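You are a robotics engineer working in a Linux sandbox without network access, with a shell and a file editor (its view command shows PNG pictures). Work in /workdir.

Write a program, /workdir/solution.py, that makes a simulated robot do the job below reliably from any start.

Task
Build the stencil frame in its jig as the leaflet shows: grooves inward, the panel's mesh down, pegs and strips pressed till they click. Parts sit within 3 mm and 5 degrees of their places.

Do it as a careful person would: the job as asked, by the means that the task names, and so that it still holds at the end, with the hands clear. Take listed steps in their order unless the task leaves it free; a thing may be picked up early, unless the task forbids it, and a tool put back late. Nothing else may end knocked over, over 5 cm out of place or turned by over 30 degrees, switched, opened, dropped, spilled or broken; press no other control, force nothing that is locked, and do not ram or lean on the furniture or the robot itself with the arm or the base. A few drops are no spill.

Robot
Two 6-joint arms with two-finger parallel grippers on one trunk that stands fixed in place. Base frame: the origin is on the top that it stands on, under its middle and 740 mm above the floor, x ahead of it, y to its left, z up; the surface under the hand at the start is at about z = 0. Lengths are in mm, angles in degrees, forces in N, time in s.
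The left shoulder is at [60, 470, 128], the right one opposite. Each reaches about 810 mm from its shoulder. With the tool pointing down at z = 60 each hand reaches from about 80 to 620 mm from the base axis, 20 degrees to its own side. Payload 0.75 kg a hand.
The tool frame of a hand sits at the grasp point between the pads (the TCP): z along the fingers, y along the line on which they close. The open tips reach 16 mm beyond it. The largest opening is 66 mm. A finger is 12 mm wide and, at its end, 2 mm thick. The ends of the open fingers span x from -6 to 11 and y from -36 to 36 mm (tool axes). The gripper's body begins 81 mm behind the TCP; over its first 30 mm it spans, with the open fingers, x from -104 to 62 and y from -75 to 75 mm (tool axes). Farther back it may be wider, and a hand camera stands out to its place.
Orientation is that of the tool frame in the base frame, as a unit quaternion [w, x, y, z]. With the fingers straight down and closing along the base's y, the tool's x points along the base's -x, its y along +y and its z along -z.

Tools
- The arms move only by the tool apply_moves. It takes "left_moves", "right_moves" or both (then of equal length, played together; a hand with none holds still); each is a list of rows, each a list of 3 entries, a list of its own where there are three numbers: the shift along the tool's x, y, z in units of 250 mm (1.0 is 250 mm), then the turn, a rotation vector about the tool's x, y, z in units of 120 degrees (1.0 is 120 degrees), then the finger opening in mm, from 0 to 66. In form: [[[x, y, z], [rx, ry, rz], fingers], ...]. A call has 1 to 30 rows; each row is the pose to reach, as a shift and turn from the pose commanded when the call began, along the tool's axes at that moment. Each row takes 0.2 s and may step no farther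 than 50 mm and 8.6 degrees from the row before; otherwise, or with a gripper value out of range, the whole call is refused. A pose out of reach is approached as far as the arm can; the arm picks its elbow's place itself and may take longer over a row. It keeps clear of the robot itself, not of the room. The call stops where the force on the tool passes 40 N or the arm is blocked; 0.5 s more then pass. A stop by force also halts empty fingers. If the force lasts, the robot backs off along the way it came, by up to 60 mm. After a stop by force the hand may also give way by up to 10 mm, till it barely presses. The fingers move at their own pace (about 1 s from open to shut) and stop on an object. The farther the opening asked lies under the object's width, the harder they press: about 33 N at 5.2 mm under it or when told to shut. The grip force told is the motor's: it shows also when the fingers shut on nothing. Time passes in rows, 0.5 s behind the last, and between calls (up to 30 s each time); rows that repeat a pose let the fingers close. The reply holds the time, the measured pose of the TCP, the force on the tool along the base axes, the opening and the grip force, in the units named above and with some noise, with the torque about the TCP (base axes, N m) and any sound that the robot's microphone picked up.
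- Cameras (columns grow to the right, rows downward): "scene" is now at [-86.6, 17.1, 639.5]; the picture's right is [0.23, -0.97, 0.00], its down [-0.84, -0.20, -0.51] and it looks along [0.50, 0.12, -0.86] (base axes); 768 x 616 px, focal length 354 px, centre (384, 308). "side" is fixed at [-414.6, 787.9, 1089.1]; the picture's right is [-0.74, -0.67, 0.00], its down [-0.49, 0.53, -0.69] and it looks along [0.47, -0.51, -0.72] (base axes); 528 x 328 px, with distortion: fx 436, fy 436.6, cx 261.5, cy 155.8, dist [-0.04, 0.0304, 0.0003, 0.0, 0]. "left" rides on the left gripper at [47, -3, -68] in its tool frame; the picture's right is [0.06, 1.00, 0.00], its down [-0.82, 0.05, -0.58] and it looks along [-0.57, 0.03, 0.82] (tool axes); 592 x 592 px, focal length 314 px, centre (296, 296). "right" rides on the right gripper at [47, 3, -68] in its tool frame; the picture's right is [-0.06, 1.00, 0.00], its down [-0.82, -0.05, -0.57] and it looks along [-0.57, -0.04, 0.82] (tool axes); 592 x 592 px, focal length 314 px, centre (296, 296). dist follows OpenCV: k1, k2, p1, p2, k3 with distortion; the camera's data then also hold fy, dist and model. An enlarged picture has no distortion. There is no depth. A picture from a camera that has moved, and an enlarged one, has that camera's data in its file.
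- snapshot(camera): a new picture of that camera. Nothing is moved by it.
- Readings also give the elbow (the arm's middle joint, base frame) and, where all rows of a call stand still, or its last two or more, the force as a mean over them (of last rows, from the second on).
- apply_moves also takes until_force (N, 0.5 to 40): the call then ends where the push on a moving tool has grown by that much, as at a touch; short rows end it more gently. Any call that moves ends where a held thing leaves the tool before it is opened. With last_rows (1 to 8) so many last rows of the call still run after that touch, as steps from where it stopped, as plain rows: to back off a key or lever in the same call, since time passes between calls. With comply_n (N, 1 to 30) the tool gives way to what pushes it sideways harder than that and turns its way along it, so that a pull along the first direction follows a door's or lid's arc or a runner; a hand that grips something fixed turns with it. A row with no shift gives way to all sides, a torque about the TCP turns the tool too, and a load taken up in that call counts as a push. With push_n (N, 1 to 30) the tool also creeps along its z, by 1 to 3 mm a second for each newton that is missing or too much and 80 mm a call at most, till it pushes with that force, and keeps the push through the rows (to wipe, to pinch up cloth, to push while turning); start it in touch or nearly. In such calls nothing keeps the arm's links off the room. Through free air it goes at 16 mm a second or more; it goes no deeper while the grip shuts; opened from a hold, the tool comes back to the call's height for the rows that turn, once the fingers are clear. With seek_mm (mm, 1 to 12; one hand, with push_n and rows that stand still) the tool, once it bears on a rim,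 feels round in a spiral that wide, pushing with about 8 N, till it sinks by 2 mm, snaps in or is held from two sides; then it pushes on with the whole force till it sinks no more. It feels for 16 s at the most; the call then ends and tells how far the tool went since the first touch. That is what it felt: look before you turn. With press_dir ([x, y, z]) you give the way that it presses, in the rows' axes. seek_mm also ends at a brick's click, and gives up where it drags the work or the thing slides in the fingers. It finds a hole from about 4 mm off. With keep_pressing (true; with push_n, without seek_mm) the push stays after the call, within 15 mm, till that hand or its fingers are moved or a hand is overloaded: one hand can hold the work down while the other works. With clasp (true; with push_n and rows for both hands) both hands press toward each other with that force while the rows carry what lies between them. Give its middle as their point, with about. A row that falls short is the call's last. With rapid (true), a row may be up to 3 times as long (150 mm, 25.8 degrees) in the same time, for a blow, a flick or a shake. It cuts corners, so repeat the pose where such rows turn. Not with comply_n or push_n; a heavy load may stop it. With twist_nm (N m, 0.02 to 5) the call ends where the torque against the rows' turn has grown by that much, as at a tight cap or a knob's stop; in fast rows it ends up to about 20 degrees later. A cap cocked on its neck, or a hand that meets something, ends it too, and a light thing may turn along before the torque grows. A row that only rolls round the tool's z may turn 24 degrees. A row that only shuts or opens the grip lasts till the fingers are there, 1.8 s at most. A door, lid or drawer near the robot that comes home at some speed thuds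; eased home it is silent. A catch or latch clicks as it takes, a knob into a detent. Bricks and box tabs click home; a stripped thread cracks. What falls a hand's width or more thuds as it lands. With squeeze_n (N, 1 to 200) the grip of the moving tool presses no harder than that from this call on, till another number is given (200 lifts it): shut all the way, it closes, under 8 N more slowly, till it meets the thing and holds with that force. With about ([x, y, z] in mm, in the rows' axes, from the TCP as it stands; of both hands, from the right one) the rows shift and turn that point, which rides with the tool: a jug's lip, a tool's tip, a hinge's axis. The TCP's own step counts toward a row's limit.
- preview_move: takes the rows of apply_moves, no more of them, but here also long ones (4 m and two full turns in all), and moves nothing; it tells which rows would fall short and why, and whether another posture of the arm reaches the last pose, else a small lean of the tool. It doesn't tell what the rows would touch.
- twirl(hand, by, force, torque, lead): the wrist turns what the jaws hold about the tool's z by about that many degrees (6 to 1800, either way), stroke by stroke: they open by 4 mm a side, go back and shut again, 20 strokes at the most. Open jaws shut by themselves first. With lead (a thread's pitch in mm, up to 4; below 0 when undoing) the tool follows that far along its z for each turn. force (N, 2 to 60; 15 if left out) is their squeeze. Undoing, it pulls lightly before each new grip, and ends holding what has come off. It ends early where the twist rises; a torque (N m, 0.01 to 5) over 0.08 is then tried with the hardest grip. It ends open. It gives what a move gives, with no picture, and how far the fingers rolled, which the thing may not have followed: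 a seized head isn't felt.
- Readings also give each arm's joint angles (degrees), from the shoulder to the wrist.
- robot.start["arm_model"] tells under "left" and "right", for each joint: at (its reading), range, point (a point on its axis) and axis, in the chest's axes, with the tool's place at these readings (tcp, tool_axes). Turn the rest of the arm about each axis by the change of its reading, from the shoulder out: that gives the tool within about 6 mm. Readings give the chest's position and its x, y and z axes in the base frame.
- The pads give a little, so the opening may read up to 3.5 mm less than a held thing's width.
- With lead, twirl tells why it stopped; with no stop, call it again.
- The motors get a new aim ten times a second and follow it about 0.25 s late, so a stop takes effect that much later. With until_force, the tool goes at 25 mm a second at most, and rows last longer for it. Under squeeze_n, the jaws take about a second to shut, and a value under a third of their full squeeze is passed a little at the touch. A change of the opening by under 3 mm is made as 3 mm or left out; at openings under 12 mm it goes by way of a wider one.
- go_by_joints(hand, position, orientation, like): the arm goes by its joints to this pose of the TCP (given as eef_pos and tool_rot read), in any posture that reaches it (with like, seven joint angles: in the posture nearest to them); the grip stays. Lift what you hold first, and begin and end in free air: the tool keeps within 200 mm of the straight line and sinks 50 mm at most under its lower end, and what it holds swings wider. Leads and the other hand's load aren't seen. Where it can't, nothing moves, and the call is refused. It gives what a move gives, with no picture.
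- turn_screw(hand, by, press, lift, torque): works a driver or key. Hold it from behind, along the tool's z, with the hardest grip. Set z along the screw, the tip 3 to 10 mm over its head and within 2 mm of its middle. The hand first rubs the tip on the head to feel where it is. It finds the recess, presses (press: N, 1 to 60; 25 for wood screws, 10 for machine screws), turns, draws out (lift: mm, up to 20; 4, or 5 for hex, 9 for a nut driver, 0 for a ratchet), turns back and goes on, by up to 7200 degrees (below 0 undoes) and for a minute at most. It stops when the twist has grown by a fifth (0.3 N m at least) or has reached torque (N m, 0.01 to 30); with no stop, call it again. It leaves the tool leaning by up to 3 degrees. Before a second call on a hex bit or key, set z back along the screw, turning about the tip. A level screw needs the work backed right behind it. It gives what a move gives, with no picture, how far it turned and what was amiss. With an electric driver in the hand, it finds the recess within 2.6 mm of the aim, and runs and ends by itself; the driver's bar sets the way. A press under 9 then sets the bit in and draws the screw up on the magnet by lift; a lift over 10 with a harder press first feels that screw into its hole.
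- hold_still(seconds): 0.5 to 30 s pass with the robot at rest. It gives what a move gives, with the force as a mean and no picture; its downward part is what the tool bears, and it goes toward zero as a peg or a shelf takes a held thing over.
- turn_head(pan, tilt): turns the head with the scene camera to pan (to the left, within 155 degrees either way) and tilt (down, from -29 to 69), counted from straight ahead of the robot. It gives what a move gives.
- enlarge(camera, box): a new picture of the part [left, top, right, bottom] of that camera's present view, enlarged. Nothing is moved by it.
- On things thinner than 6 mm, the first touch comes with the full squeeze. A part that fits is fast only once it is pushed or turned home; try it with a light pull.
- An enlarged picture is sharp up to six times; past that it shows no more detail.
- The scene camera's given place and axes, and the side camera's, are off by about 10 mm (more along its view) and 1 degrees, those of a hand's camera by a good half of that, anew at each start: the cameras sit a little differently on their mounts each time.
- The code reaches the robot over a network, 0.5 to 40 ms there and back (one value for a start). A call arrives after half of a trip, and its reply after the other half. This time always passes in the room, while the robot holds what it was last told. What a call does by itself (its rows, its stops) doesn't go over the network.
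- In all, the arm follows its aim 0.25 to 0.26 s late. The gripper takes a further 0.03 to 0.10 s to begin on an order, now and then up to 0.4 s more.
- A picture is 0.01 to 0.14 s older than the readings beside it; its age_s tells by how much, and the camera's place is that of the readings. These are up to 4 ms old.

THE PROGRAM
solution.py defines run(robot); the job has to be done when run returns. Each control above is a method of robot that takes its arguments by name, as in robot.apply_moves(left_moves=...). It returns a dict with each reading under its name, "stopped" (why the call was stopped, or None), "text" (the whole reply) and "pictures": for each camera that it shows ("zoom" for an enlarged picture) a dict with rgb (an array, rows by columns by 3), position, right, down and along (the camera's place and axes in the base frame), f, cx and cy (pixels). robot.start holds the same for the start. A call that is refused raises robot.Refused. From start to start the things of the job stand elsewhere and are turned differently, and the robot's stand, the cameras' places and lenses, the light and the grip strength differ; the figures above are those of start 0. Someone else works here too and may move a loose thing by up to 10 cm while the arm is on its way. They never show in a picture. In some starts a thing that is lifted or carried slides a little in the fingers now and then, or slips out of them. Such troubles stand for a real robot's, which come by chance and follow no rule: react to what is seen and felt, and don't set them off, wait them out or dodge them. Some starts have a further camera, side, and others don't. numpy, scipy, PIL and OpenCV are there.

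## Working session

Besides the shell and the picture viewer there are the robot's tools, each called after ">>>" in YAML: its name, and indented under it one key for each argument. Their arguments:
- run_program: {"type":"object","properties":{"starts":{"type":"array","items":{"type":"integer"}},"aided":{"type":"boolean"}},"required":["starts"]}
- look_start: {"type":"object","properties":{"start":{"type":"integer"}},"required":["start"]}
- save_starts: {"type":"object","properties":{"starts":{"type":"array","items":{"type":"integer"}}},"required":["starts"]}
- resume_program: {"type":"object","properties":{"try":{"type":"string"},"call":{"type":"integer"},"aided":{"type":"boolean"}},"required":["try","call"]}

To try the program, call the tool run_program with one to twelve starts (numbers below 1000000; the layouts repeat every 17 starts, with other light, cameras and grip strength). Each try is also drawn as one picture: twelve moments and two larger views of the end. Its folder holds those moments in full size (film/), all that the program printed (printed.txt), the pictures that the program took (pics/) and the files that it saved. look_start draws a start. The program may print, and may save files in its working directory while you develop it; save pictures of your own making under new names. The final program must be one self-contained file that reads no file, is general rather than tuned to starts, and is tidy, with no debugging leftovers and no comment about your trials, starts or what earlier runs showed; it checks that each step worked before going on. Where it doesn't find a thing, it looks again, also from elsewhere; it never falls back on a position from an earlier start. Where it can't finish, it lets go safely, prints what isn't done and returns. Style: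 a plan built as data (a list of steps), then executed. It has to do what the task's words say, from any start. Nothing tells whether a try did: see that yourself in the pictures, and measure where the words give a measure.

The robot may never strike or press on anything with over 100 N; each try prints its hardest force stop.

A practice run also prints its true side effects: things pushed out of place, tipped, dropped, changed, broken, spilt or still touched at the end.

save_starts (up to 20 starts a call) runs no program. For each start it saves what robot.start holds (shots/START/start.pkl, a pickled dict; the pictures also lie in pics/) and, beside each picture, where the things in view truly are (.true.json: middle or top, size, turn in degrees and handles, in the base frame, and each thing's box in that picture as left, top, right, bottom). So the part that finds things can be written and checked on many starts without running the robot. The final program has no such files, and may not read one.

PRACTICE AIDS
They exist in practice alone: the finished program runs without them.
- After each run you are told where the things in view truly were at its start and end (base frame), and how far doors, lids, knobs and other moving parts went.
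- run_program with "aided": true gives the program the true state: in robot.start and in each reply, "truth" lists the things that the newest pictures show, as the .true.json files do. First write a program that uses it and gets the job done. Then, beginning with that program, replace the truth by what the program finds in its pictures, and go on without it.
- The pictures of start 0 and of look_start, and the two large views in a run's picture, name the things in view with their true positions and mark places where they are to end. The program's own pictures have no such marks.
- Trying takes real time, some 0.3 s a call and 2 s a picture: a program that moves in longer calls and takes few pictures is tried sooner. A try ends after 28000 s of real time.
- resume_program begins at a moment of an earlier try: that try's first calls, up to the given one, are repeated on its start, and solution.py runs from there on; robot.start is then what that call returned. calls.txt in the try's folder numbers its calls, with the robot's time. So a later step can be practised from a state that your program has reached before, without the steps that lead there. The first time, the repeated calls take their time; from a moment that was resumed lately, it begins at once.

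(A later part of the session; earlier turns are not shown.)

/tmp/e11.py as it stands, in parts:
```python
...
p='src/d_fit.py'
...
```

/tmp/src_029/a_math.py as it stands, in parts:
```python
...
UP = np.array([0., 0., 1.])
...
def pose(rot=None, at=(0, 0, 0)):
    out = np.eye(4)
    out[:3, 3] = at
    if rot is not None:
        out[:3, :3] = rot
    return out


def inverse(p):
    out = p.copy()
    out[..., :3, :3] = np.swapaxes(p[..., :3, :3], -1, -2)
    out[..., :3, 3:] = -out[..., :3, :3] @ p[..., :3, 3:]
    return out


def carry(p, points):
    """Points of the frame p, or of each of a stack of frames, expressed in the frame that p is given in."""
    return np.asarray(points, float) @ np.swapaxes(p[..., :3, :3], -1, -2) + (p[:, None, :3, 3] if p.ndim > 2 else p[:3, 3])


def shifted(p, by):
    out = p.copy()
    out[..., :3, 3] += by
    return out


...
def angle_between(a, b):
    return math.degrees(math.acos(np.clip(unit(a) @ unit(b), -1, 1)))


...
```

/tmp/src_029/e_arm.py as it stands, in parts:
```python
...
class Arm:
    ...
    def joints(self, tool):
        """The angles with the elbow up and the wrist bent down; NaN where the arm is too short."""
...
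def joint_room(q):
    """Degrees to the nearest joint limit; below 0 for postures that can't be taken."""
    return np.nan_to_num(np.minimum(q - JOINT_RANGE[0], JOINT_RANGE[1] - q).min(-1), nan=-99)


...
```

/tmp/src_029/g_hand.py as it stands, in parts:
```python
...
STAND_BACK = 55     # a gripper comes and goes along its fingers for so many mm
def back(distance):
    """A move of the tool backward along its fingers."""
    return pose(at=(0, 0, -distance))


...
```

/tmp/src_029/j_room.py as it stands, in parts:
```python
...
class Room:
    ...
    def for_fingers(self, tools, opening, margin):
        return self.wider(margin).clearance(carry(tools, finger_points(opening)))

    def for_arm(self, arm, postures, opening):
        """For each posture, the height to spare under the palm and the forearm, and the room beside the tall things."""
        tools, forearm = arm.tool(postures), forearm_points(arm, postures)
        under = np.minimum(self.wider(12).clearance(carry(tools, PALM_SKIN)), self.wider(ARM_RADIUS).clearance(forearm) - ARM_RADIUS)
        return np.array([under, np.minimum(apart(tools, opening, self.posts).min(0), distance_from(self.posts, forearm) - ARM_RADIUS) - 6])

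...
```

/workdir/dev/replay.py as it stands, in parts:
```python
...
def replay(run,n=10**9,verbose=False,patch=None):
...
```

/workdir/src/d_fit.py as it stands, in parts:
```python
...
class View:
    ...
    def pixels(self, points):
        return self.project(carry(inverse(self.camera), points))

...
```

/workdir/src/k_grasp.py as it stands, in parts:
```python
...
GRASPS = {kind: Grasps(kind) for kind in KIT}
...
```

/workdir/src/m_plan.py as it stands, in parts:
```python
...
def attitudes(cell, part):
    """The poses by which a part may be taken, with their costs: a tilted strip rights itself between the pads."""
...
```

View /workdir/pics/m.png

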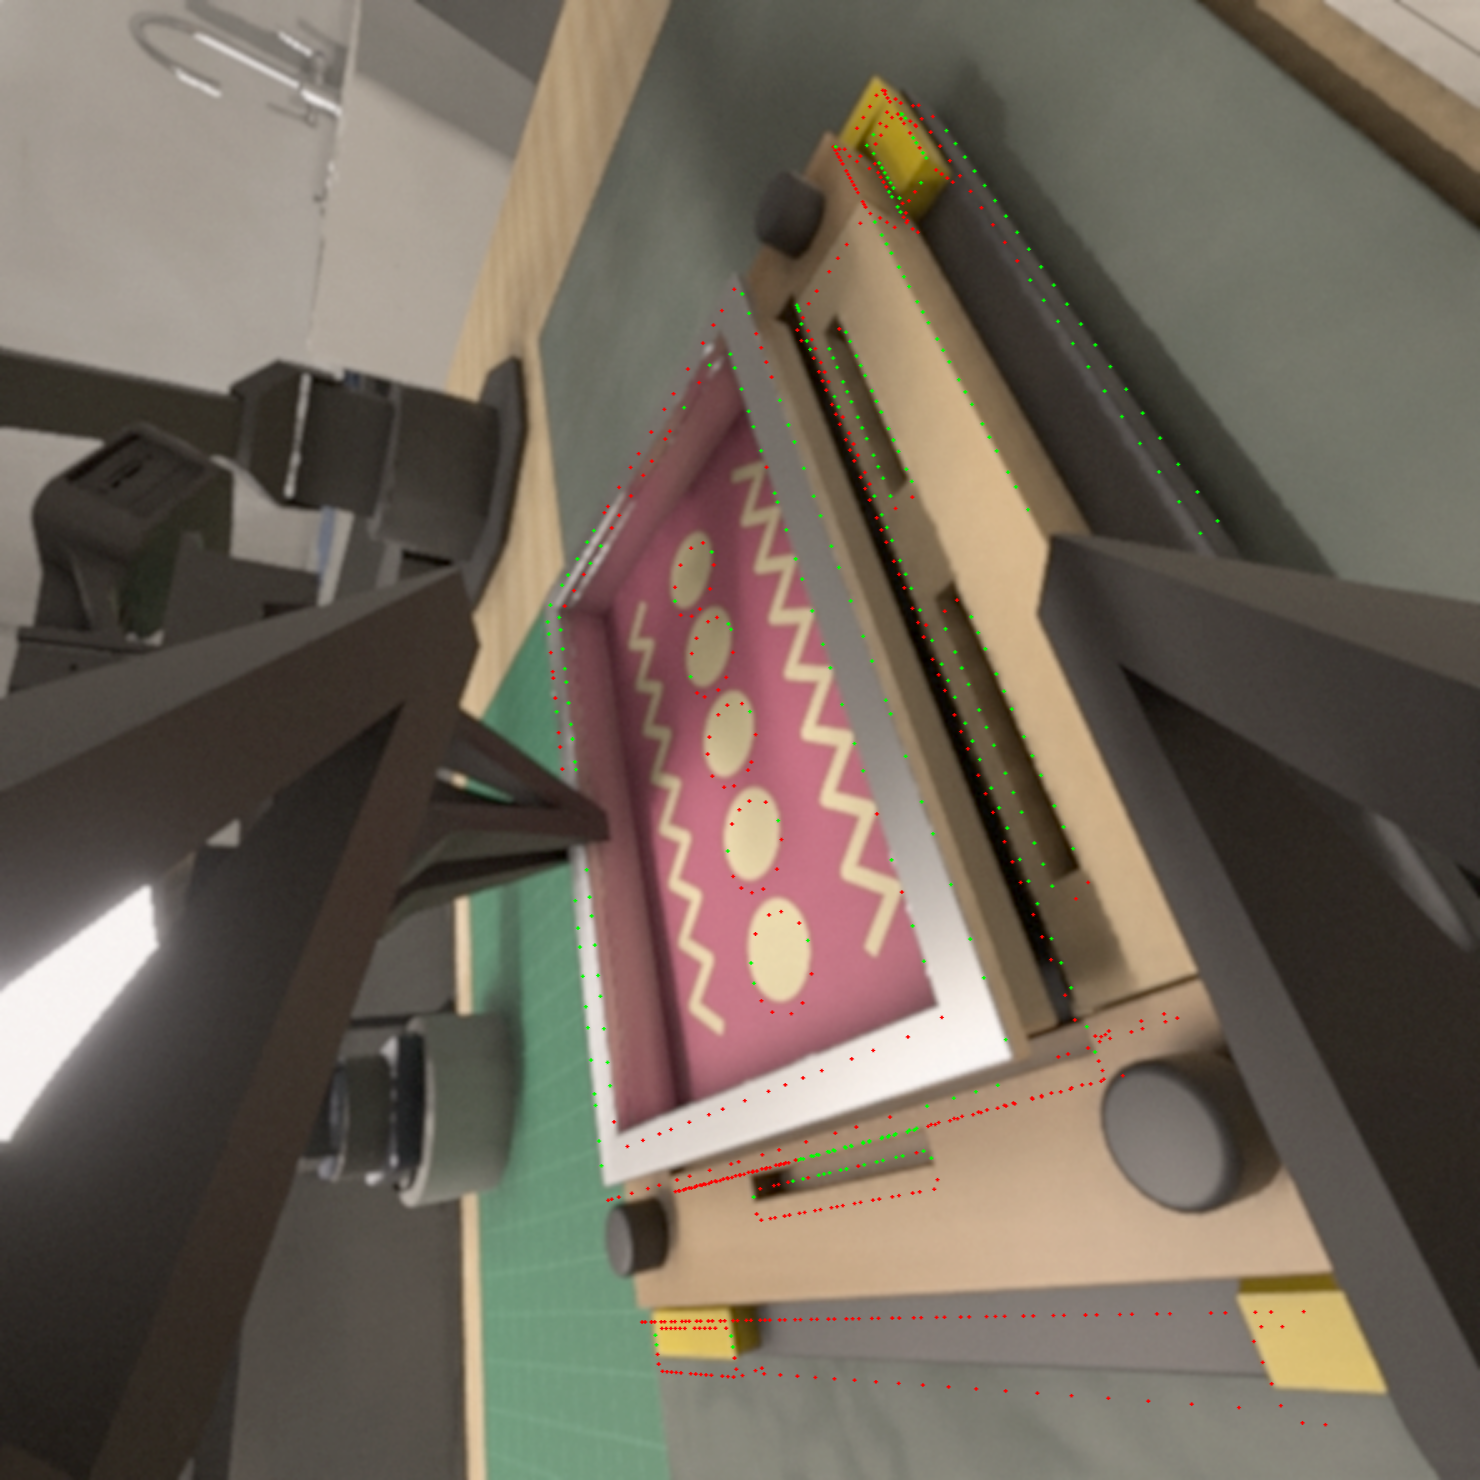

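```bash
cd /workdir && grep -n -E "TROUBLE|survey|examine|around" runs/033_start159/out.txt | cut -c1-330 | head -40; grep -n -E "TROUBLE|survey|examine|around|pick strip" runs/029_start142/out.txt | cut -c1-260 | tail -28
```

```text
3:  survey 0 [('long bar', [-297, -268, 10], 0.86), ('long bar', [-365, -71, 19], 0.68), ('short bar', [295, 78, 19], 0.79), ('short bar', [307, 211, 15], 0.68), ('panel', [-332, 132, 19], 0.78), ('strip', [235, 19, 20], 0.91), ('strip', [230, -232, 8], 0.9), ('strip', [467, -171, 9], 0.83), ('strip', [375, -95, 16], 0.78), ('st
71:TROUBLE seat short bar 1 the short bar has slipped in the fingers 175 [('fit_part', 2633), ('pick_up', 2428), ('slide', 901), ('follow', 885), ('send', 874)]
88:  survey 2 [('short bar', [307, 211, 15], 0.68), ('panel', [-332, 132, 19], 0.78), ('strip', [235, 19, 20], 0.91), ('strip', [230, -232, 8], 0.9), ('strip', [467, -171, 9], 0.83), ('strip', [375, -95, 16], 0.78), ('strip', [256, -95, 17], 0.57), ('strip', [408, -44, 17], 0.64), ('peg', [186, -44, 17], 0.74), ('peg', [304, -16
92:  examine short bar [306.59 211.42  14.77] [  4.73   1.42   7.49 -85.78  88.15 126.57] [0.0, 0.12, 0.1, 0.12] #18@194
93:TROUBLE seat short bar 1 a short bar is no longer where it was 194 [('fit_part', 2633), ('pick_up', 2412)]
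110:  survey 2 [('panel', [-332, 132, 19], 0.78), ('strip', [235, 19, 20], 0.91), ('strip', [230, -232, 8], 0.9), ('strip', [467, -171, 9], 0.83), ('strip', [375, -95, 16], 0.78), ('strip', [256, -95, 17], 0.57), ('strip', [408, -44, 17], 0.64), ('peg', [186, -44, 17], 0.74), ('peg', [304, -161, 18], 0.51), ('peg', [145, -226, 7
142:TROUBLE seat short bar 2 the short bar has slipped in the fingers 257 [('fit_part', 2638), ('bring', 2615), ('seat', 2528), ('travel', 1811), ('follow', 885), ('send', 874)]
159:  survey 3 [('panel', [-332, 132, 19], 0.78), ('strip', [235, 19, 20], 0.91), ('strip', [230, -232, 8], 0.9), ('strip', [467, -171, 9], 0.83), ('strip', [375, -95, 16], 0.78), ('strip', [256, -95, 17], 0.57), ('strip', [408, -44, 17], 0.64), ('peg', [186, -44, 17], 0.74), ('peg', [304, -161, 18], 0.51), ('peg', [145, -226, 7
177:  survey 3 [('panel', [-332, 132, 19], 0.78), ('strip', [235, 19, 20], 0.91), ('strip', [230, -232, 8], 0.9), ('strip', [467, -171, 9], 0.83), ('strip', [375, -95, 16], 0.78), ('strip', [256, -95, 17], 0.57), ('strip', [408, -44, 17], 0.64), ('peg', [186, -44, 17], 0.74), ('peg', [304, -161, 18], 0.51), ('peg', [145, -226, 7
178:  around [46.49 70.93 10.  ] 1
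179:  examine short bar [175.08 118.29  25.3 ] [ 0.08 -0.41  0.64 -0.22  0.37  0.08] [0.0, 0.78, 0.78, 0.78] #28@281
293:  survey 7 [('panel', [-332, 132, 19], 0.78), ('strip', [235, 19, 20], 0.91), ('strip', [230, -232, 8], 0.9), ('strip', [467, -171, 9], 0.83), ('strip', [375, -95, 16], 0.78), ('strip', [256, -95, 17], 0.57), ('strip', [408, -44, 17], 0.64)]
294:  around [46.49 70.93 10.  ] 0
295:  around [229.78  75.2   10.  ] 0
296:  around [ 42.77 230.89  10.  ] 0
297:  around [226.06 235.15  10.  ] 0
298:  around [ 50.21 -89.02  10.  ] 0
299:  around [233.5  -84.76  10.  ] 1
300:  examine peg [ 374.03 -176.33   14.43] [-0.02 -0.41  0.25  0.46 -0.4   0.3 ] [0.0, 0.65, 0.65, 0.65] #50@551
307:TROUBLE seat peg 4 a peg cannot be brought to its place 559 [('fit_part', 2638), ('bring', 2618)]
321:  survey 7 [('panel', [-332, 132, 19], 0.78), ('strip', [235, 19, 20], 0.91), ('strip', [230, -232, 8], 0.9), ('strip', [467, -171, 9], 0.83), ('strip', [375, -95, 16], 0.78), ('strip', [256, -95, 17], 0.57), ('strip', [408, -44, 17], 0.64), ('peg', [-211, -67, 26], 0.8)]
482:TROUBLE seat strip 6 there is no way to take a strip 843 [('fit_part', 2630), ('next_part', 2125)]
486:  survey 14 [('strip', [230, -232, 8], 0.9)]
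488:TROUBLE seat strip 6 there is no way to take a strip 851 [('fit_part', 2630), ('next_part', 2125)]
492:  survey 14 []
497:  survey 14 []
498:  around [46.49 70.93 10.  ] 0
499:  around [229.78  75.2   10.  ] 0
500:  around [ 42.77 230.89  10.  ] 0
501:  around [226.06 235.15  10.  ] 0
502:  around [ 50.21 -89.02  10.  ] 0
503:  around [233.5  -84.76  10.  ] 0
504:  around [-136.79   66.67   10.  ] 0
505:  around [413.06  79.46  10.  ] 0
506:  around [-140.51  226.63   10.  ] 0
507:  around [409.34 239.42  10.  ] 0
508:  around [-133.07  -93.29   10.  ] 0
509:  around [416.78 -80.5   10.  ] 0
510:  around [  53.93 -248.98   10.  ] 0
511:  around [ 237.22 -244.72   10.  ] 0
3:  survey 0 [('long bar', [-297, -268, 10], 0.87), ('long bar', [-365, -71, 18], 0.73), ('short bar', [295, 78, 19], 0.74), ('short bar', [307, 211, 15], 0.65), ('panel', [-332, 133, 19], 0.74), ('strip', [235, 19, 20], 0.89), ('strip', [230, -232, 8], 0.89),
170:TROUBLE seat peg 3 a peg cannot be brought to its place 387 [('fit_part', 2603), ('bring', 2583)]
186:  survey 6 [('panel', [-332, 133, 19], 0.74), ('strip', [235, 19, 20], 0.89), ('strip', [230, -232, 8], 0.89), ('strip', [375, -95, 16], 0.78), ('strip', [468, -170, 8], 0.73), ('strip', [257, -95, 16], 0.55), ('strip', [408, -44, 17], 0.58), ('peg', [374,
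223:TROUBLE seat peg 4 a peg cannot be brought to its place 467 [('fit_part', 2603), ('bring', 2583)]
237:  survey 7 [('panel', [-332, 133, 19], 0.74), ('strip', [235, 19, 20], 0.89), ('strip', [230, -232, 8], 0.89), ('strip', [375, -95, 16], 0.78), ('strip', [468, -170, 8], 0.73), ('strip', [257, -95, 16], 0.55), ('strip', [408, -44, 17], 0.58), ('peg', [28, 
292:  pick strip [234.87  18.68  20.47] tilt 1.32 cost 2.8 [('right', 23.0, 37.0, 1)]
312:  pick strip [ 467.97 -170.18    7.84] tilt 0.27 cost 3.29 [('right', 23.0, 37.0, 0)]
335:  pick strip [408.29 -43.6   16.65] tilt 35.98 cost 7.52 [('right', 23.0, 37.0, 16)]
360:  pick strip [256.75 -94.64  16.32] tilt 39.03 cost 12.27 [('right', 23.0, 30.0, 24)]
379:  pick strip [374.81 -94.7   16.37] tilt 40.63 cost 12.57 [('right', 23.0, 33.0, 36)]
400:  pick strip [ 229.52 -232.4     8.2 ] tilt 2.27 cost 18.11 [('right', 23.0, 37.0, 34)]
404:TROUBLE seat strip 6 something is in the way of the fingers 754 [('fit_part', 2598), ('pick_up', 2387), ('reach_for', 2324)]
409:  survey 14 [('strip', [229, -232, 9], 0.89)]
411:  pick strip [ 229.28 -231.74    8.72] tilt 6.21 cost 20.16 [('right', 23.0, 37.0, 19)]
415:TROUBLE seat strip 6 something is in the way of the fingers 769 [('fit_part', 2598), ('pick_up', 2387), ('reach_for', 2324)]
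420:  survey 14 [('strip', [230, -231, 8], 0.89)]
422:  pick strip [ 229.62 -231.41    7.79] tilt 7.68 cost 23.87 [('right', 23.0, 37.0, 29)]
426:TROUBLE seat strip 6 something is in the way of the fingers 784 [('fit_part', 2598), ('pick_up', 2387), ('reach_for', 2324)]
431:  survey 14 [('strip', [230, -232, 8], 0.89)]
433:  pick strip [ 229.64 -232.11    7.71] tilt 5.75 cost 21.04 [('right', 23.0, 37.0, 20)]
437:TROUBLE seat strip 6 something is in the way of the fingers 800 [('fit_part', 2598), ('pick_up', 2387), ('reach_for', 2324)]
442:  survey 14 [('strip', [230, -232, 8], 0.89)]
444:  pick strip [ 229.63 -231.65    8.22] tilt 3.9 cost 21.63 [('right', 23.0, 37.0, 22)]
```

```bash
cd /workdir && cat src/k_grasp.py src/j_room.py
```

```text
# ---------------------------------------------------------------- ways of holding the parts

PINCH = np.array([3.5, 0, 11])      # the middle of the pads' ends, in the tool's axes
TIP_ROOM = 0.7                      # what is to stay free under the fingers
LEEWAY = 2.5                        # what may be missing from the usual margins where nothing better is to be had
X, Y, Z = np.eye(3)


def bar_pinches(reach):
    places = list(itertools.product(range(-reach, reach + 1, 25), (1, -1)))
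    return ([((x, 0, -side), Y, -side * Z, 45, 34, abs(x) / 50) for x, side in places]
            + [((x, 0, 6 * side), Y, -side * Z, 0, 34, 5 + abs(x) / 25) for x, side in places]
            + [((x, -1.25 - 1.25 * side, 11 * side), Y, -side * Z, 0, 31.5 - 2.5 * side, 9 + abs(x) / 25) for x, side in places]
            + [((x, 8 * side, 0), Z, -side * Y, 45, 20, 1 + abs(x) / 50) for x, side in places])


# Where the pads meet, the axis they close along, the way they come, how far that may lean, width, cost.
PINCHES = {
    'long bar': bar_pinches(75),
    'short bar': bar_pinches(50),
    'panel': [((x, 64.25, 7), Y, -Z, 45, 10.5, abs(x) / 50) for x in (-60, -30, 0, 30, 60)]
    + [((94.25, y, 7), X, -Z, 45, 10.5, 1 + abs(y) / 50) for y in (-30, 0, 30)],
    'peg': [((0, 0, 9.5), Y, -Z, 120, 18, 0), ((0, 0, -8), Y, Z, 120, 7.8, 0.3), ((2, 0, -7), Y, -X, 30, 7.8, 1.5),
            ((10, 0, 9), Z, -X, 0, 12, 3.2), ((1, 0, 0), Z, -X, 0, 30, 2.5)],
    'strip': [((x, 0, z), Y, -Z, 60, 23, abs(x) / 30 + (z - 5.5) / 2) for x in (-22, -11, 0, 11, 22) for z in (5.5, 7.5)]
    + [((x, 0, 1.5), Y, Z, 60, 23, 0.5 + abs(x) / 30) for x in (-22, 0, 22)]
    + [((x, 0, -5.5), Y, Z, 45, 5.2, 1 + abs(x) / 30) for x in (-18, 0, 18)]
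    + [((x, 10, 4.5), Z, -Y, 30, 8, 1 + abs(x) / 30) for x in (-22, -11, 0, 11, 22)]}
SYMMETRY = {'long bar': 1, 'short bar': 1, 'panel': 2, 'strip': 2, 'peg': 24}       # turns about z that change nothing


def alike(kind):
    return np.array([pose(rot_z(360 * i / SYMMETRY[kind])) for i in range(SYMMETRY[kind])])


def grippers_apart(tools, opening, other_opening):
    """The room between a gripper at each of some poses and another one at the origin; palms count as larger."""
    room = apart(tools, opening, [(PALM, ORIGIN)]).min(0) - 8
    fingers, palm = apart(tools, opening, [(fingers_at(round(other_opening) * 10), ORIGIN)])
    return np.min([room, fingers, palm - 8], 0)


class Grasps:
    """The tool's poses in a part's frame by which it can be held; those that its symmetry makes alike are adjacent."""

    def __init__(self, kind):
        shape, rows = SHAPES[kind], []
        for place, axis, way, lean, width, cost in PINCHES[kind]:
            for angle, spin in itertools.product(range(-lean, lean + 1, 15), (0,) if kind == 'peg' and lean > 90 else (0, 180)):
                grip = pose(np.c_[np.cross(axis, way), axis, way] @ rot_y(angle) @ rot_z(spin), place) @ pose(at=-PINCH)
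                skin = carry(inverse(grip), shape.skin(4))
                if PALM.distance(skin).min() > 8 and fingers_at(round(width) * 10 + 60).distance(skin).min() > 0.9:
                    rows += [(turned @ grip, width, cost) for turned in alike(kind)]
        self.kind = kind
        self.grips, self.widths, self.costs = (np.array(column) for column in zip(*rows))

    def hold(self, hand, index):
        return Hold(hand, self.grips[index], self.widths[index], self.widths[index] + TAKING_ROOM, None)

    def best_alike(self, costs):
        copies = SYMMETRY[self.kind]
        return np.repeat(costs.reshape(-1, copies).min(1), copies)


GRASPS = {kind: Grasps(kind) for kind in KIT}


def strain(arm, tools, leeway=0):
    """A cost for coming near the limits of the joints, at some poses and on the way there."""
    spare = np.minimum(joint_room(arm.joints(tools)), joint_room(arm.joints(tools @ back(STAND_BACK))) + 3)
    return np.where(spare > 5 - leeway, 10 / np.clip(spare, 2, 25), np.inf)


def standing(hand, tools, widths, room, leeway=0):
    """The cost of having the gripper at each of some poses near the table, and how far it may open there."""
    costs = strain(hand.arm, tools, leeway) + 5 * (1 + tools[:, 2, 2])
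    costs[(tools[:, 2, 2] > -0.4 + leeway / 50) | (joint_room(hand.arm.joints(shifted(tools, 35 * UP))) < 1 - leeway)] = np.inf
    crowding, openings = np.full(len(tools), np.inf), np.zeros(len(tools))
    for width in np.unique(widths):
        index = np.flatnonzero(np.isfinite(costs) & (widths == width))
        index = index[room.for_fingers(tools[index], width, 1) > TIP_ROOM - leeway]
        over, beside = room.for_arm(hand.arm, hand.arm.joints(tools[index]), width + 14)
        beside = np.minimum(beside, room.for_arm(hand.arm, hand.arm.joints(tools[index] @ back(STAND_BACK)), width + 14)[1] + 3)
        tight = 15 / np.clip(over, 2, 30) + 10 * ramp(beside, 30, 8) + 12 * ramp(beside, 12.5, 9.5)
        costs[index] += np.where(np.minimum(over, beside) > 5 - leeway, tight, np.inf)
        for side, margin, penalty in ((7, 4, 0), (5, 2, 1), (3.5, 1, 3)):
            height = room.for_fingers(tools[index], width + 2 * side, margin)
            cost = penalty + 1.5 / np.clip(height, TIP_ROOM, 3) + np.maximum(TIP_ROOM - height, 0)
            better = (height > TIP_ROOM - leeway) & (cost < crowding[index])
            crowding[index[better]], openings[index[better]] = cost[better], width + 2 * side
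            index = index[height <= TIP_ROOM]
    return costs + crowding, openings


def shortfall(room, tool, *openings):
    """How much higher than at some pose a tool has to be for its fingers to touch nothing."""
    return np.clip(TIP_ROOM - min(room.for_fingers(tool, opening, 1) for opening in openings), 0, LEEWAY)


def arms_apart(hand, postures, other, other_postures):
    """The distance between the middle lines of both forearms and wrists."""
    def line(arm, q):
        elbow, wrist, tool = arm.chain(q)
        palm = tool[..., :3, 3] - 110 * tool[..., :3, 2]
        return np.stack([elbow + (wrist - elbow) * s for s in (0, 0.25, 0.5, 0.75, 1)] + [palm], -2)
    return norm(line(hand.arm, postures)[..., None, :] - line(other.arm, other_postures)[..., None, :, :], axis=-1).min((-1, -2))


@functools.lru_cache(maxsize=None)
def meeting_poses():
    """Poses for a part between the hands, low over the mat, in the base's frame."""
    rng = np.random.default_rng(2)
    turns = np.vstack([Rotation.random(4000, rng).as_matrix(),
                       [turn(np.r_[rng.normal(0, 12, 2), 0]) @ rot_z(rng.uniform(0, 360)) for _ in range(1500)]])
    return np.array([pose(rot, rng.uniform((170, -70, 90), (330, 70, 230))) for rot in turns])


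def meeting(kind, giver, grip, taker, next_grip, room):
    """The best pose at which one hand can take a part from the other, or None."""
    poses = giver.arm.base @ meeting_poses()
    costs = meeting_poses()[:, :3, 3] @ (0.008, 0, 0.015) + (1 - poses[:, 2, 2]) * {'panel': 12, 'peg': 0}.get(kind, 1)
    for hand, at in ((giver, grip), (taker, next_grip)):
        tools = poses @ at
        costs = costs + 2 * strain(hand.arm, tools) + 2 * (1 + tools[:, 2, 2]) ** 2
    for at in poses[np.argsort(costs)[:min(np.isfinite(costs).sum(), 60)]]:
        first, second = (hand.arm.joints(at @ g @ np.array([ORIGIN, back(STAND_BACK)])) for hand, g in ((giver, grip), (taker, next_grip)))
        if (min(room.for_arm(giver.arm, first, WIDE).min(), room.for_arm(taker.arm, second, WIDE).min(),
                room.wider(12).clearance(carry(at, SHAPES[kind].skin(10)))) > 35
                and arms_apart(giver, first[0], taker, second[0]) > 115):
            return at
    return None


Hold = collections.namedtuple('Hold', 'hand grip width opening at')     # at: the part's pose when it is taken
HAND_OVER = 3.0     # the cost of passing a part to the other hand
TAKING_ROOM = 12    # how much wider than the part the fingers open for it


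def wrists_apart(grips, next_grips):
    return norm((grips @ back(110))[..., :3, 3] - (next_grips @ back(110))[..., :3, 3], axis=-1)


def passing(grips, widths, next_grips, next_widths, least=2.5):
    """For pairs of grips, the cost of passing a part from the first to the second."""
    seen, wrists = inverse(grips) @ next_grips, wrists_apart(grips, next_grips)
    widths, next_widths = np.broadcast_arrays(widths, next_widths)
    room = np.where(wrists > 120 + 4 * least, np.inf, 0)
    for a, b in set(zip(widths, next_widths)):
        for mine, theirs, stand in ((a, b + TAKING_ROOM, 0), (a + TAKING_ROOM, b, 0), (a, b + TAKING_ROOM, 25)):
            live = (room > least) & (widths == a) & (next_widths == b)
            tools = seen[live] @ back(stand)
            room[live] = np.min([room[live], grippers_apart(tools, theirs, mine), grippers_apart(inverse(tools), mine, theirs)], 0)
    return np.where(room > least, HAND_OVER + 6 / np.clip(room, 2, 12) + ramp(wrists, 180, 130), np.inf)


def two_holds(grasps, starts, taker, finish, limit):
    """Chains of holds in which the other hand takes the part and seats it, the cheapest first."""
    grips, widths = np.array([h.grip for _, h in starts]), np.array([h.width for _, h in starts])
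    costs = np.array([c for c, _ in starts])[:, None] + finish + grasps.costs
    costs[wrists_apart(grips[:, None], grasps.grips) < 130] = np.inf
    order = np.argsort(costs, axis=None)[:min((costs < limit - HAND_OVER).sum(), 6000)]
    for first in range(0, len(order), 400):
        a, b = np.unravel_index(order[first:first + 400], costs.shape)
        totals = costs[a, b] + passing(grips[a], widths[a], grasps.grips[b], grasps.widths[b])
        for k in np.argsort(totals)[:min((totals < limit).sum(), 25)]:
            yield totals[k], [starts[a[k]][1], grasps.hold(taker, b[k])]


def three_holds(grasps, starts, helper, finish, limit):
    """Chains of holds in which the other hand takes the part and gives it back, the cheapest first."""
    def row(grip, width):
        return passing(grip, width, grasps.grips, grasps.widths) + grasps.costs / 2

    ends = finish + grasps.costs
    if starts[0][0] + ends.min() + 2 * HAND_OVER + 1 < limit:
        lasts = np.argsort(ends[::SYMMETRY[grasps.kind]])[:5] * SYMMETRY[grasps.kind]
        firsts = starts[:2] + list({h.width: (c, h) for c, h in starts[:1:-1]}.values())
        onward = grasps.best_alike(np.min([row(grasps.grips[i], grasps.widths[i]) + ends[i] for i in lasts], 0))
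        totals = np.array([c + row(h.grip, h.width) + onward for c, h in firsts])
        for k in np.argsort(totals, axis=None)[:min((totals < limit).sum(), 25)]:
            a, b = np.unravel_index(k, totals.shape)
            yield totals[a, b], [firsts[a][1], grasps.hold(helper, b)]


def chain_of_holds(kind, starts, finish, hands, room):
    """The cost of the cheapest way to a place from one of some first holds, and its first one or two holds.

    starts lists a cost, the cost of seating from there and a hold; finish has that cost for each hand and grasp.
    """
    best = min(((cost + seating, [hold]) for cost, seating, hold in starts), key=lambda way: way[0], default=(np.inf, None))
    best = best if np.isfinite(best[0]) else (np.inf, None)
    for chains, (giver, taker) in itertools.product((two_holds, three_holds), (hands, hands[::-1])):
        own = sorted(((cost, hold) for cost, _, hold in starts if hold.hand is giver), key=lambda start: start[0])
        for total, (first, second) in chains(GRASPS[kind], own, taker, finish[taker if chains is two_holds else giver], best[0]) if own else ():
            at = meeting(kind, giver, first.grip, taker, second.grip, room)
            if at is not None:
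                best = total, [first, second._replace(at=at)]
                break
    return best
# ---------------------------------------------------------------- keeping clear

FINGER = make_fingers(0).skin(3)
FINGER = np.vstack([FINGER[FINGER[:, 2] > -12], make_fingers(0).skin(9)])
FINGER = FINGER[FINGER[:, 1] >= 0]
PALM_SKIN = PALM.skin(22)
ARM_RADIUS = 45
FOREARM_SHAPE = Shape([drum(0, 0, ARM_RADIUS, -30, FOREARM + 30)], step=50)
MARGIN = 25     # the room that a hand keeps on its ways
SKIM = 13       # how high a load is carried over what stands on the table
DROOP = 0.15    # and how much higher for each mm that it stands out from the fingers


def finger_points(opening):
    one = FINGER + (0, opening / 2, 0)
    return np.vstack([one, one * (1, -1, 1)])


def forearm_points(arm, postures):
    elbow, wrist, _ = arm.chain(postures)
    return wrist[:, None] + (elbow - wrist)[:, None] * np.linspace(0, 1, 6)[:, None]


def distance_from(bodies, points):
    """How far each row of points stays from some bodies."""
    flat = points.reshape(-1, 3)
    return np.min([shape.distance(carry(inverse(at), flat)) for shape, at in bodies], 0).reshape(points.shape[:2]).min(1, initial=np.inf)


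def apart(tools, opening, bodies):
    """How far the fingers and the palm, at each of some tool poses, stay from some bodies."""
    out = np.full((2, len(tools)), np.inf)
    for shape, at in bodies:
        local = inverse(at) @ tools
        near = np.flatnonzero(shape.distance(carry(local, np.array([[0, 0, -107]]))[:, 0]) < 215)
        for row, points in zip(out, (finger_points(opening), PALM_SKIN)):
            if len(near):
                distance = shape.distance(carry(local[near], points).reshape(-1, 3)).reshape(len(near), -1).min(1)
                row[near] = np.minimum(row[near], distance)
    return out


class Room:
    """The terrain and the tall things around it, with the margins that the parts of an arm keep from them."""

    def __init__(self, terrain, posts):
        self.terrain, self.posts = terrain, posts

    @functools.lru_cache(maxsize=8)
    def wider(self, margin):
        return self.terrain.grown(margin)

    def for_fingers(self, tools, opening, margin):
        return self.wider(margin).clearance(carry(tools, finger_points(opening)))

    def for_arm(self, arm, postures, opening):
        """For each posture, the height to spare under the palm and the forearm, and the room beside the tall things."""
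        tools, forearm = arm.tool(postures), forearm_points(arm, postures)
        under = np.minimum(self.wider(12).clearance(carry(tools, PALM_SKIN)), self.wider(ARM_RADIUS).clearance(forearm) - ARM_RADIUS)
        return np.array([under, np.minimum(apart(tools, opening, self.posts).min(0), distance_from(self.posts, forearm) - ARM_RADIUS) - 6])

    def for_travel(self, hand, postures, bodies=()):
        """The same for a whole hand and its load, and beside some more bodies."""
        tools = hand.arm.tool(postures)
        opening = max(hand.opening, hand.asked)
        beside = apart(tools, opening, bodies).min(0)
        if bodies:
            beside = np.minimum(beside, distance_from(bodies, forearm_points(hand.arm, postures)) - ARM_RADIUS)
        rooms = [self.for_arm(hand.arm, postures, opening), (self.for_fingers(tools, opening, 12), beside)]
        if hand.held:
            skin = carry(inverse(hand.grip), hand.held.shape.skin(10))
            load = carry(tools, skin)
            droop = DROOP * np.maximum(norm(skin, axis=1) - 30, 0)
            rooms.append((self.wider(12).clearance(load - np.outer(droop, UP)), distance_from([*self.posts, *bodies], load)))
        return np.min(rooms, 0)


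def rows_through(arm, postures, pace=1.0):
    """Rows along straight ways, in joint angles, from posture to posture; gentle at both ends."""
    postures = np.array(postures)
    fine = np.vstack([np.linspace(a, b, 25)[:-1] for a, b in zip(postures, postures[1:])] + [postures[-1:]])
    tools = arm.tool(fine)
    steps = gap(tools[:-1], tools[1:])
    cost = np.max([norm(steps[:, :3], axis=1) / 40, norm(steps[:, 3:], axis=1) / 7, np.abs(np.diff(fine, axis=0)).max(1) / 12], 0)
    length = np.r_[0, np.cumsum(cost / pace + 1e-9)]
    pitch = np.r_[0.5, np.ones(max(math.ceil(length[-1] - 1.3), 0)), 0.55, 0.25]
    marks = np.cumsum(pitch) / pitch.sum() * length[-1]
    return np.array([np.interp(marks, length, joint) for joint in fine.T]).T


def raised(arm, q, height, drawn_in):
    """A posture whose tool is higher and nearer to the shoulder; by the shoulder alone if need be."""
    tool = arm.tool(q)
    straight = arm.joints(shifted(tool, height * UP + drawn_in * unit((arm.foot - tool)[:3, 3] * (1, 1, 0))))
    if joint_room(straight) > 2 and np.abs(straight - q).max() < 70:
        return straight
    return np.maximum(q - (0, height / 7, 0, 0, 0, 0), np.minimum(q, JOINT_RANGE[0]))


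def withdrawn(arm, q, distance):
    """A posture whose tool is drawn back along its fingers, if there is one."""
    behind = arm.joints(arm.tool(q) @ back(distance))
    return behind if joint_room(behind) > 0 and np.abs(behind - q).max() < 70 else q


def moved(first, second):
    """How far tools move over the table; a degree of turn counts as a millimetre."""
    steps = gap(first, second)
    return norm(steps[:, :2], axis=1) + norm(steps[:, 3:], axis=1)


def skimming(hand, goal, room):
    """The way to a posture, no higher over the table than need be; a load that slips has not far to fall."""
    fine = np.vstack([hand.q, rows_through(hand.arm, [hand.q, goal], 0.3)])
    tools = hand.arm.tool(fine)
    gone = np.r_[0, np.cumsum(moved(tools[:-1], tools[1:]))]
    needed = tools[:, 2, 3] + SKIM + 4 - room.for_travel(hand, fine)[0]
    heights = (needed - 0.4 * np.abs(gone - gone[:, None])).max(1)
    heights = np.maximum(heights, np.interp(gone, gone[[0, -1]] + (0, 1e-6), tools[[0, -1], 2, 3]))
    low = hand.arm.joints(shifted(tools, np.outer(heights - tools[:, 2, 3], UP)))
    return [hand.q, *low, goal] if joint_room(low).min() > -1 and np.abs(low - fine).max() < 60 else None


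def ways_to(hand, goal, room, detours, least_lift):
    """Ways to a posture, the plainest first: the postures to pass, the room to keep under and beside the hand, and the pace."""
    low = hand.held and not least_lift and skimming(hand, goal, room)
    if low:
        yield low, (SKIM, MARGIN), 0.55
    lifts = [lift for lift in ((0, 0), (35, 0), (70, 0), (40, 60), (120, 0), (90, 120), (190, 0), (190, 120)) if lift[0] >= least_lift]
    for margin, via, drawn_back, lift in itertools.product((MARGIN, MARGIN / 2, MARGIN / 5), [[]] + [[q] for q in detours], (0, 80), lifts):
        first, last = (withdrawn(hand.arm, q, drawn_back) for q in (hand.q, goal))
        yield [hand.q, first] + [raised(hand.arm, q, *lift) for q in [first, *via, last]] + [last, goal], (margin, margin), 0.8 if hand.held else 1


def route(hand, goal, room, bodies, detours, least_lift):
    """Rows that take a hand to a posture clear of everything, or None. From a tight end it has to go straight up."""
    ends = np.array([hand.q, goal])
    spares = np.minimum(room.for_travel(hand, ends, bodies) - 3, 8).T[..., None]
    for postures, margins, pace in ways_to(hand, goal, room, detours, least_lift):
        checked = rows_through(hand.arm, postures, 0.4)
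        tools, wanted = hand.arm.tool(checked), np.outer(margins, np.ones(len(checked)))
        for end, spare in zip(hand.arm.tool(ends), spares):
            aside, away = moved(end, tools), norm(tools[:, :3, 3] - end[:3, 3], axis=1)
            wanted = np.min([wanted, spare + 2 * aside, np.maximum(spare, 0) + away * margins[1] / 150], 0)
            wanted[0, (aside < 5) & (tools[:, 2, 3] > end[2, 3] - 1)] = -np.inf
        if (room.for_travel(hand, checked, bodies) >= wanted).all():
            return rows_through(hand.arm, postures, pace)
    return None


def into_the_open(hand, room, bodies, rng):
    """Small steps that take a hand out of a tight corner, each to where there is more room both under and beside it."""
    path = [hand.q]
    for _ in range(12):
        steps = rng.normal(0, 1, (300, 6)) * (1, 1, 1.5, 3, 3, 3) * (np.arange(300) > 0)[:, None]
        spare = np.minimum(room.for_travel(hand, path[-1] + steps, bodies), MARGIN + 5)
        allowed = (spare >= spare[:, :1]).all(0) & (joint_room(path[-1] + steps) >= min(joint_room(path[-1]), 0))
        gains = np.where(allowed, (spare - spare[:, :1]).sum(0) - norm(steps, axis=1) / 3, 0)
        if gains.max() < 1:
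            break
        path.append(path[-1] + steps[gains.argmax()])
    return path[1:]
```

```bash
cd /workdir && cat src/e_arm.py | sed -n 1,75p; cat > /tmp/t3.py <<'E'
import sys; sys.path.insert(0,'/workdir/dev')
from replay import replay
import numpy as np, pickle, cv2
np.set_printoptions(precision=1,suppress=True,linewidth=200)
G,F=replay('033_start159',843)
cell=F['run']['cell']; globals().update({k:v for k,v in G.items() if k[0]!='_'})
part=cell.phantoms[-1]
print(part.pose, carry(inverse(cell.base),part.pose[:3,3]), cell.base)
pickle.dump((part.pose,cell.base,cell.board,cell.table,[h.arm.errors for h in cell.hands],[(p.kind,p.pose,p.place,p.home) for p in cell.parts]),open('/tmp/s159.pkl','wb'))
v=cell.overview; px=v.pixels(part.pose[:3,3]).astype(int); print(px,v.size)
cv2.imwrite('/workdir/pics/m.png',v.rgb[max(px[1]-350,0):px[1]+350,px[0]-450:px[0]+450,::-1])
room=cell.room(); g=GRASPS['strip']; hand=cell.hands[1]
rows=[]
for at,_ in attitudes(cell,part):
    tools=at@g.grips; q=hand.arm.joints(tools); qb=hand.arm.joints(tools@back(STAND_BACK)); qu=hand.arm.joints(shifted(tools,35*UP))
    for i in np.flatnonzero((joint_room(q)>-3)&(tools[:,2,2]<-0.3)):
        f=room.for_fingers(tools[i:i+1],g.widths[i]+7,1)[0]
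        if f>-2: rows.append([g.widths[i],angle_between(tools[i,:3,2],-UP),joint_room(q[i]),joint_room(qb[i]),joint_room(qu[i]),f,*room.for_arm(hand.arm,q[i:i+1],g.widths[i]+14)[:,0],room.for_arm(hand.arm,qb[i:i+1],g.widths[i]+14)[1,0],*q[i]])
rows=np.array(rows); print(len(rows)); print(rows[np.argsort(-np.minimum(rows[:,7],rows[:,8]+3))][:25])
E
OMP_NUM_THREADS=1 timeout 560 python3 /tmp/t3.py 2>&1 | tail -40
```

```text
# ---------------------------------------------------------------- arm kinematics

SHOULDER = np.array([60, 470, 128.])        # of the left arm; the right one is its mirror image
UPPER_ARM, UPPER_BEND = math.hypot(59.55, 300), math.degrees(math.atan2(59.55, 300))
FOREARM, HAND_LENGTH = 300.0, 199.74
JOINT_RANGE = np.array([[-120, -70, 20, -165, 14, -170], [120, 66, 168, 165, 121, 170.]])
CAMERA_MOUNT = {1: pose(turn((-28.08, -26.45, 83.6)), (45.7, -4.3, -68.65)),
                -1: pose(turn((-26.87, -28.56, 90.22)), (46.88, 3.48, -68.25))}
ERROR_SIZE = np.r_[0.5, 0.5, 0.6, 1.5, 1.5, 1.5,        # joint zeros
                   14, 14, 2, 0.2, 0.2, 1.0,            # place of the arm's foot beside the jig
                   1.5, 0.8, 1.2,                       # link lengths
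                   0.4, 0.4, 0.4, 0.25, 0.25, 0.25,     # fingers on the wrist
                   4, 4, 4, 0.7, 0.7, 0.7]              # camera on the hand


def rotations(axis, angles):
    """A stack of rotations about one coordinate axis."""
    c, s = np.cos(np.radians(angles)), np.sin(np.radians(angles))
    out = np.zeros(np.shape(angles) + (3, 3))
    i, j = (axis + 1) % 3, (axis + 2) % 3
    out[..., axis, axis], out[..., i, i], out[..., j, j], out[..., i, j], out[..., j, i] = 1, c, c, -s, s
    return out


class Arm:
    """Joint angles to tool poses and back, for stacks of them, with the given errors of build."""

    def __init__(self, side, base=ORIGIN, errors=0 * ERROR_SIZE):
        self.side, self.base, self.errors = side, base, errors
        self.zeros = errors[:6]
        self.foot = nudged(base @ pose(at=SHOULDER * (1, side, 1)), errors[6:12])
        self.stand_off, self.upper, self.fore = errors[12:15] + (0, UPPER_ARM, FOREARM)
        self.tip = nudged(pose(at=(0, 0, HAND_LENGTH)), errors[15:21])
        self.mount = nudged(CAMERA_MOUNT[side], errors[21:])

    def chain(self, q):
        """Elbow, wrist and tool pose."""
        q = np.asarray(q, float) + self.zeros
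        waist = rotations(2, q[..., 0])
        elbow = waist[..., 0] * self.stand_off + (waist @ rotations(1, q[..., 1] + UPPER_BEND))[..., 2] * self.upper
        fore = waist @ rotations(1, q[..., 1] + q[..., 2])
        wrist = np.zeros(q.shape[:-1] + (4, 4))
        wrist[..., :3, :3] = fore @ rotations(2, q[..., 3]) @ rotations(1, q[..., 4]) @ rotations(2, q[..., 5])
        wrist[..., :3, 3], wrist[..., 3, 3] = elbow + fore[..., 2] * self.fore, 1
        wrist = self.foot @ wrist
        return carry(self.foot, elbow), wrist[..., :3, 3], wrist @ self.tip

    def tool(self, q):
        return self.chain(q)[2]

    def joints(self, tool):
        """The angles with the elbow up and the wrist bent down; NaN where the arm is too short."""
        wrist = inverse(self.foot) @ tool @ inverse(self.tip)
        x, y, z = np.moveaxis(wrist[..., :3, 3], -1, 0)
        out = np.hypot(x, y) - self.stand_off
        cosine = (out ** 2 + z ** 2 - self.upper ** 2 - self.fore ** 2) / (2 * self.upper * self.fore)
        bend = np.arccos(np.where(np.abs(cosine) < 1, cosine, np.nan))
        lift = np.arctan2(out, z) - np.arctan2(self.fore * np.sin(bend), self.upper + self.fore * cosine)
        waist, lift, bend = np.degrees(np.arctan2(y, x)), np.degrees(lift), np.degrees(bend)
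        w = rotations(1, -lift - bend) @ rotations(2, -waist) @ wrist[..., :3, :3]
        hand = np.degrees([np.arctan2(w[..., 1, 2], w[..., 0, 2]), np.arccos(np.clip(w[..., 2, 2], -1, 1)),
                           np.arctan2(w[..., 2, 1], -w[..., 2, 0])])
        return np.stack([waist, lift - UPPER_BEND, bend + UPPER_BEND, *hand], -1) - self.zeros

    def slopes(self, q, point=(0, 0, 0)):
        """How a point of the tool shifts and turns for a degree of each joint."""
        tools = self.tool(q + np.vstack([np.zeros(6), 0.01 * np.eye(6)])) @ pose(at=point)
        return gap(tools[0], tools[1:]).T / 0.01

    def weight_on_joints(self, q):
        """The torque of gravity on each joint, in N m."""
        elbow, wrist, tool = self.chain(q[..., None, :] + np.vstack([np.zeros(6), 0.01 * np.eye(6)]))
        energy = 7.9 * elbow[..., 2] + 7.9 * wrist[..., 2] + 3.5 * tool[..., 2, 3]
        return (energy[..., :1] - energy[..., 1:]) / 1000 / math.radians(0.01)

seat short bar 1: the short bar has slipped in the fingers
seat short bar 1: a short bar is no longer where it was
seat short bar 2: the short bar has slipped in the fingers
seat peg 4: a peg cannot be brought to its place
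seat strip 6: there is no way to take a strip
[[   0.55   -0.83    0.04  229.5 ]
 [   0.84    0.55   -0.03 -232.4 ]
 [   0.      0.05    1.      8.31]
 [   0.      0.      0.      1.  ]] [ 122.49 -359.24    8.31] [[  -0.02   -1.      0.   -126.79]
 [   1.     -0.02    0.   -363.21]
 [   0.      0.      1.      0.  ]
 [   0.      0.      0.      1.  ]]
[1806  715] [2255  892]
1611
[[  8.    67.98  21.68  11.97  16.19   4.36 -24.62  19.77  70.66  68.85  30.44 120.14  -7.2   99.32  92.77]
 [  8.    67.98  21.83  12.11  16.34   4.56 -24.82  19.77  70.66  69.97  30.51 120.19  -6.14  99.17 -86.66]
 [  8.    70.37  21.71  12.17  16.33   0.46 -30.44  19.59  55.26  78.83  31.6  121.05 -12.83  99.29 -84.18]
 [  8.    70.37  21.43  11.93  16.08   0.07 -30.05  19.59  60.65  77.72  31.47 120.87 -13.89  99.57  95.25]
 [  8.    67.15  22.24  12.49  16.71   5.88 -30.12  18.89  66.62  61.03  29.9  120.31   0.64  98.76 -89.2 ]
 [  8.    67.15  22.2   12.44  16.66   5.88 -30.12  18.89  66.62  59.91  29.89 120.38  -0.41  98.8   90.22]
 [  8.    67.96  22.97  13.31  17.44   4.6  -41.77  18.42  59.73  50.93  29.84 121.6    6.34  98.03  87.46]
 [  8.    67.96  22.89  13.26  17.39   4.4  -33.57  18.42  59.73  52.06  29.79 121.41   7.41  98.11 -91.95]
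 [  8.    70.33  23.73  14.37  18.33  -1.86 -45.36  18.39  55.31  43.07  30.22 123.42  14.05  97.27 -95.03]
 [  8.    67.98  22.02  12.33  16.51   4.37 -28.67  16.06  66.96  67.09  30.24 120.6   -8.84  98.98  91.91]
 [  8.    67.98  22.19  12.48  16.67   4.57 -28.87  16.06  66.96  68.21  30.29 120.71  -7.78  98.81 -87.51]
 [  8.    70.37  22.37  12.87  16.96   0.46 -30.43  15.89  65.96  77.13  31.23 121.94 -14.43  98.63 -84.86]
 [  8.    70.37  22.08  12.62  16.7    0.07 -30.04  15.89  66.48  76.01  31.12 121.71 -15.5   98.92  94.56]
 [  8.    67.15  22.12  12.39  16.6   -1.51 -48.57  15.51  65.38  52.75  29.94 120.18  -7.06  98.88  86.57]
 [  8.    67.15  22.21  12.47  16.67  -1.46 -48.57  15.51  65.38  53.88  29.86 120.32  -6.01  98.79 -92.85]
 [  8.    67.15  22.26  12.5   16.71   5.89 -30.13  15.18  62.91  59.25  29.84 120.43  -1.02  98.74 -90.12]
 [  8.    67.15  22.21  12.45  16.66   5.89 -30.13  15.18  62.91  58.12  29.85 120.45  -2.08  98.79  89.31]
 [  8.    67.98  22.92  13.33  17.42   3.11 -31.95  14.77  60.38  61.71  29.82 121.53 -13.84  98.08  89.36]
 [  8.    67.98  23.12  13.5   17.6    0.54 -30.5   14.77  60.38  62.83  29.81 121.78 -12.78  97.88 -90.06]
 [  8.    67.96  22.58  12.92  17.07   0.75 -41.56  14.71  60.82  50.26  29.89 121.13   5.74  98.42 -92.8 ]
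 [  8.    67.96  22.65  12.96  17.12   0.75 -41.76  14.71  60.82  49.13  29.97 121.27   4.67  98.35  86.61]
 [  8.    70.37  23.88  14.58  18.49   0.09 -30.03  14.44  55.37  70.67  30.26 123.78 -20.49  97.12  92.52]
 [  8.    70.37  24.21  14.85  18.78   0.48 -30.42  14.44  55.37  71.8   30.32 124.14 -19.41  96.79 -86.87]
 [  8.    67.15  22.25  12.49  16.7   -1.38 -37.58  13.54  63.41  55.66  29.82 120.43  -4.35  98.75 -91.94]
 [  8.    67.15  22.17  12.42  16.63   1.41 -37.57  13.54  63.41  54.54  29.88 120.35  -5.41  98.83  87.49]]
```

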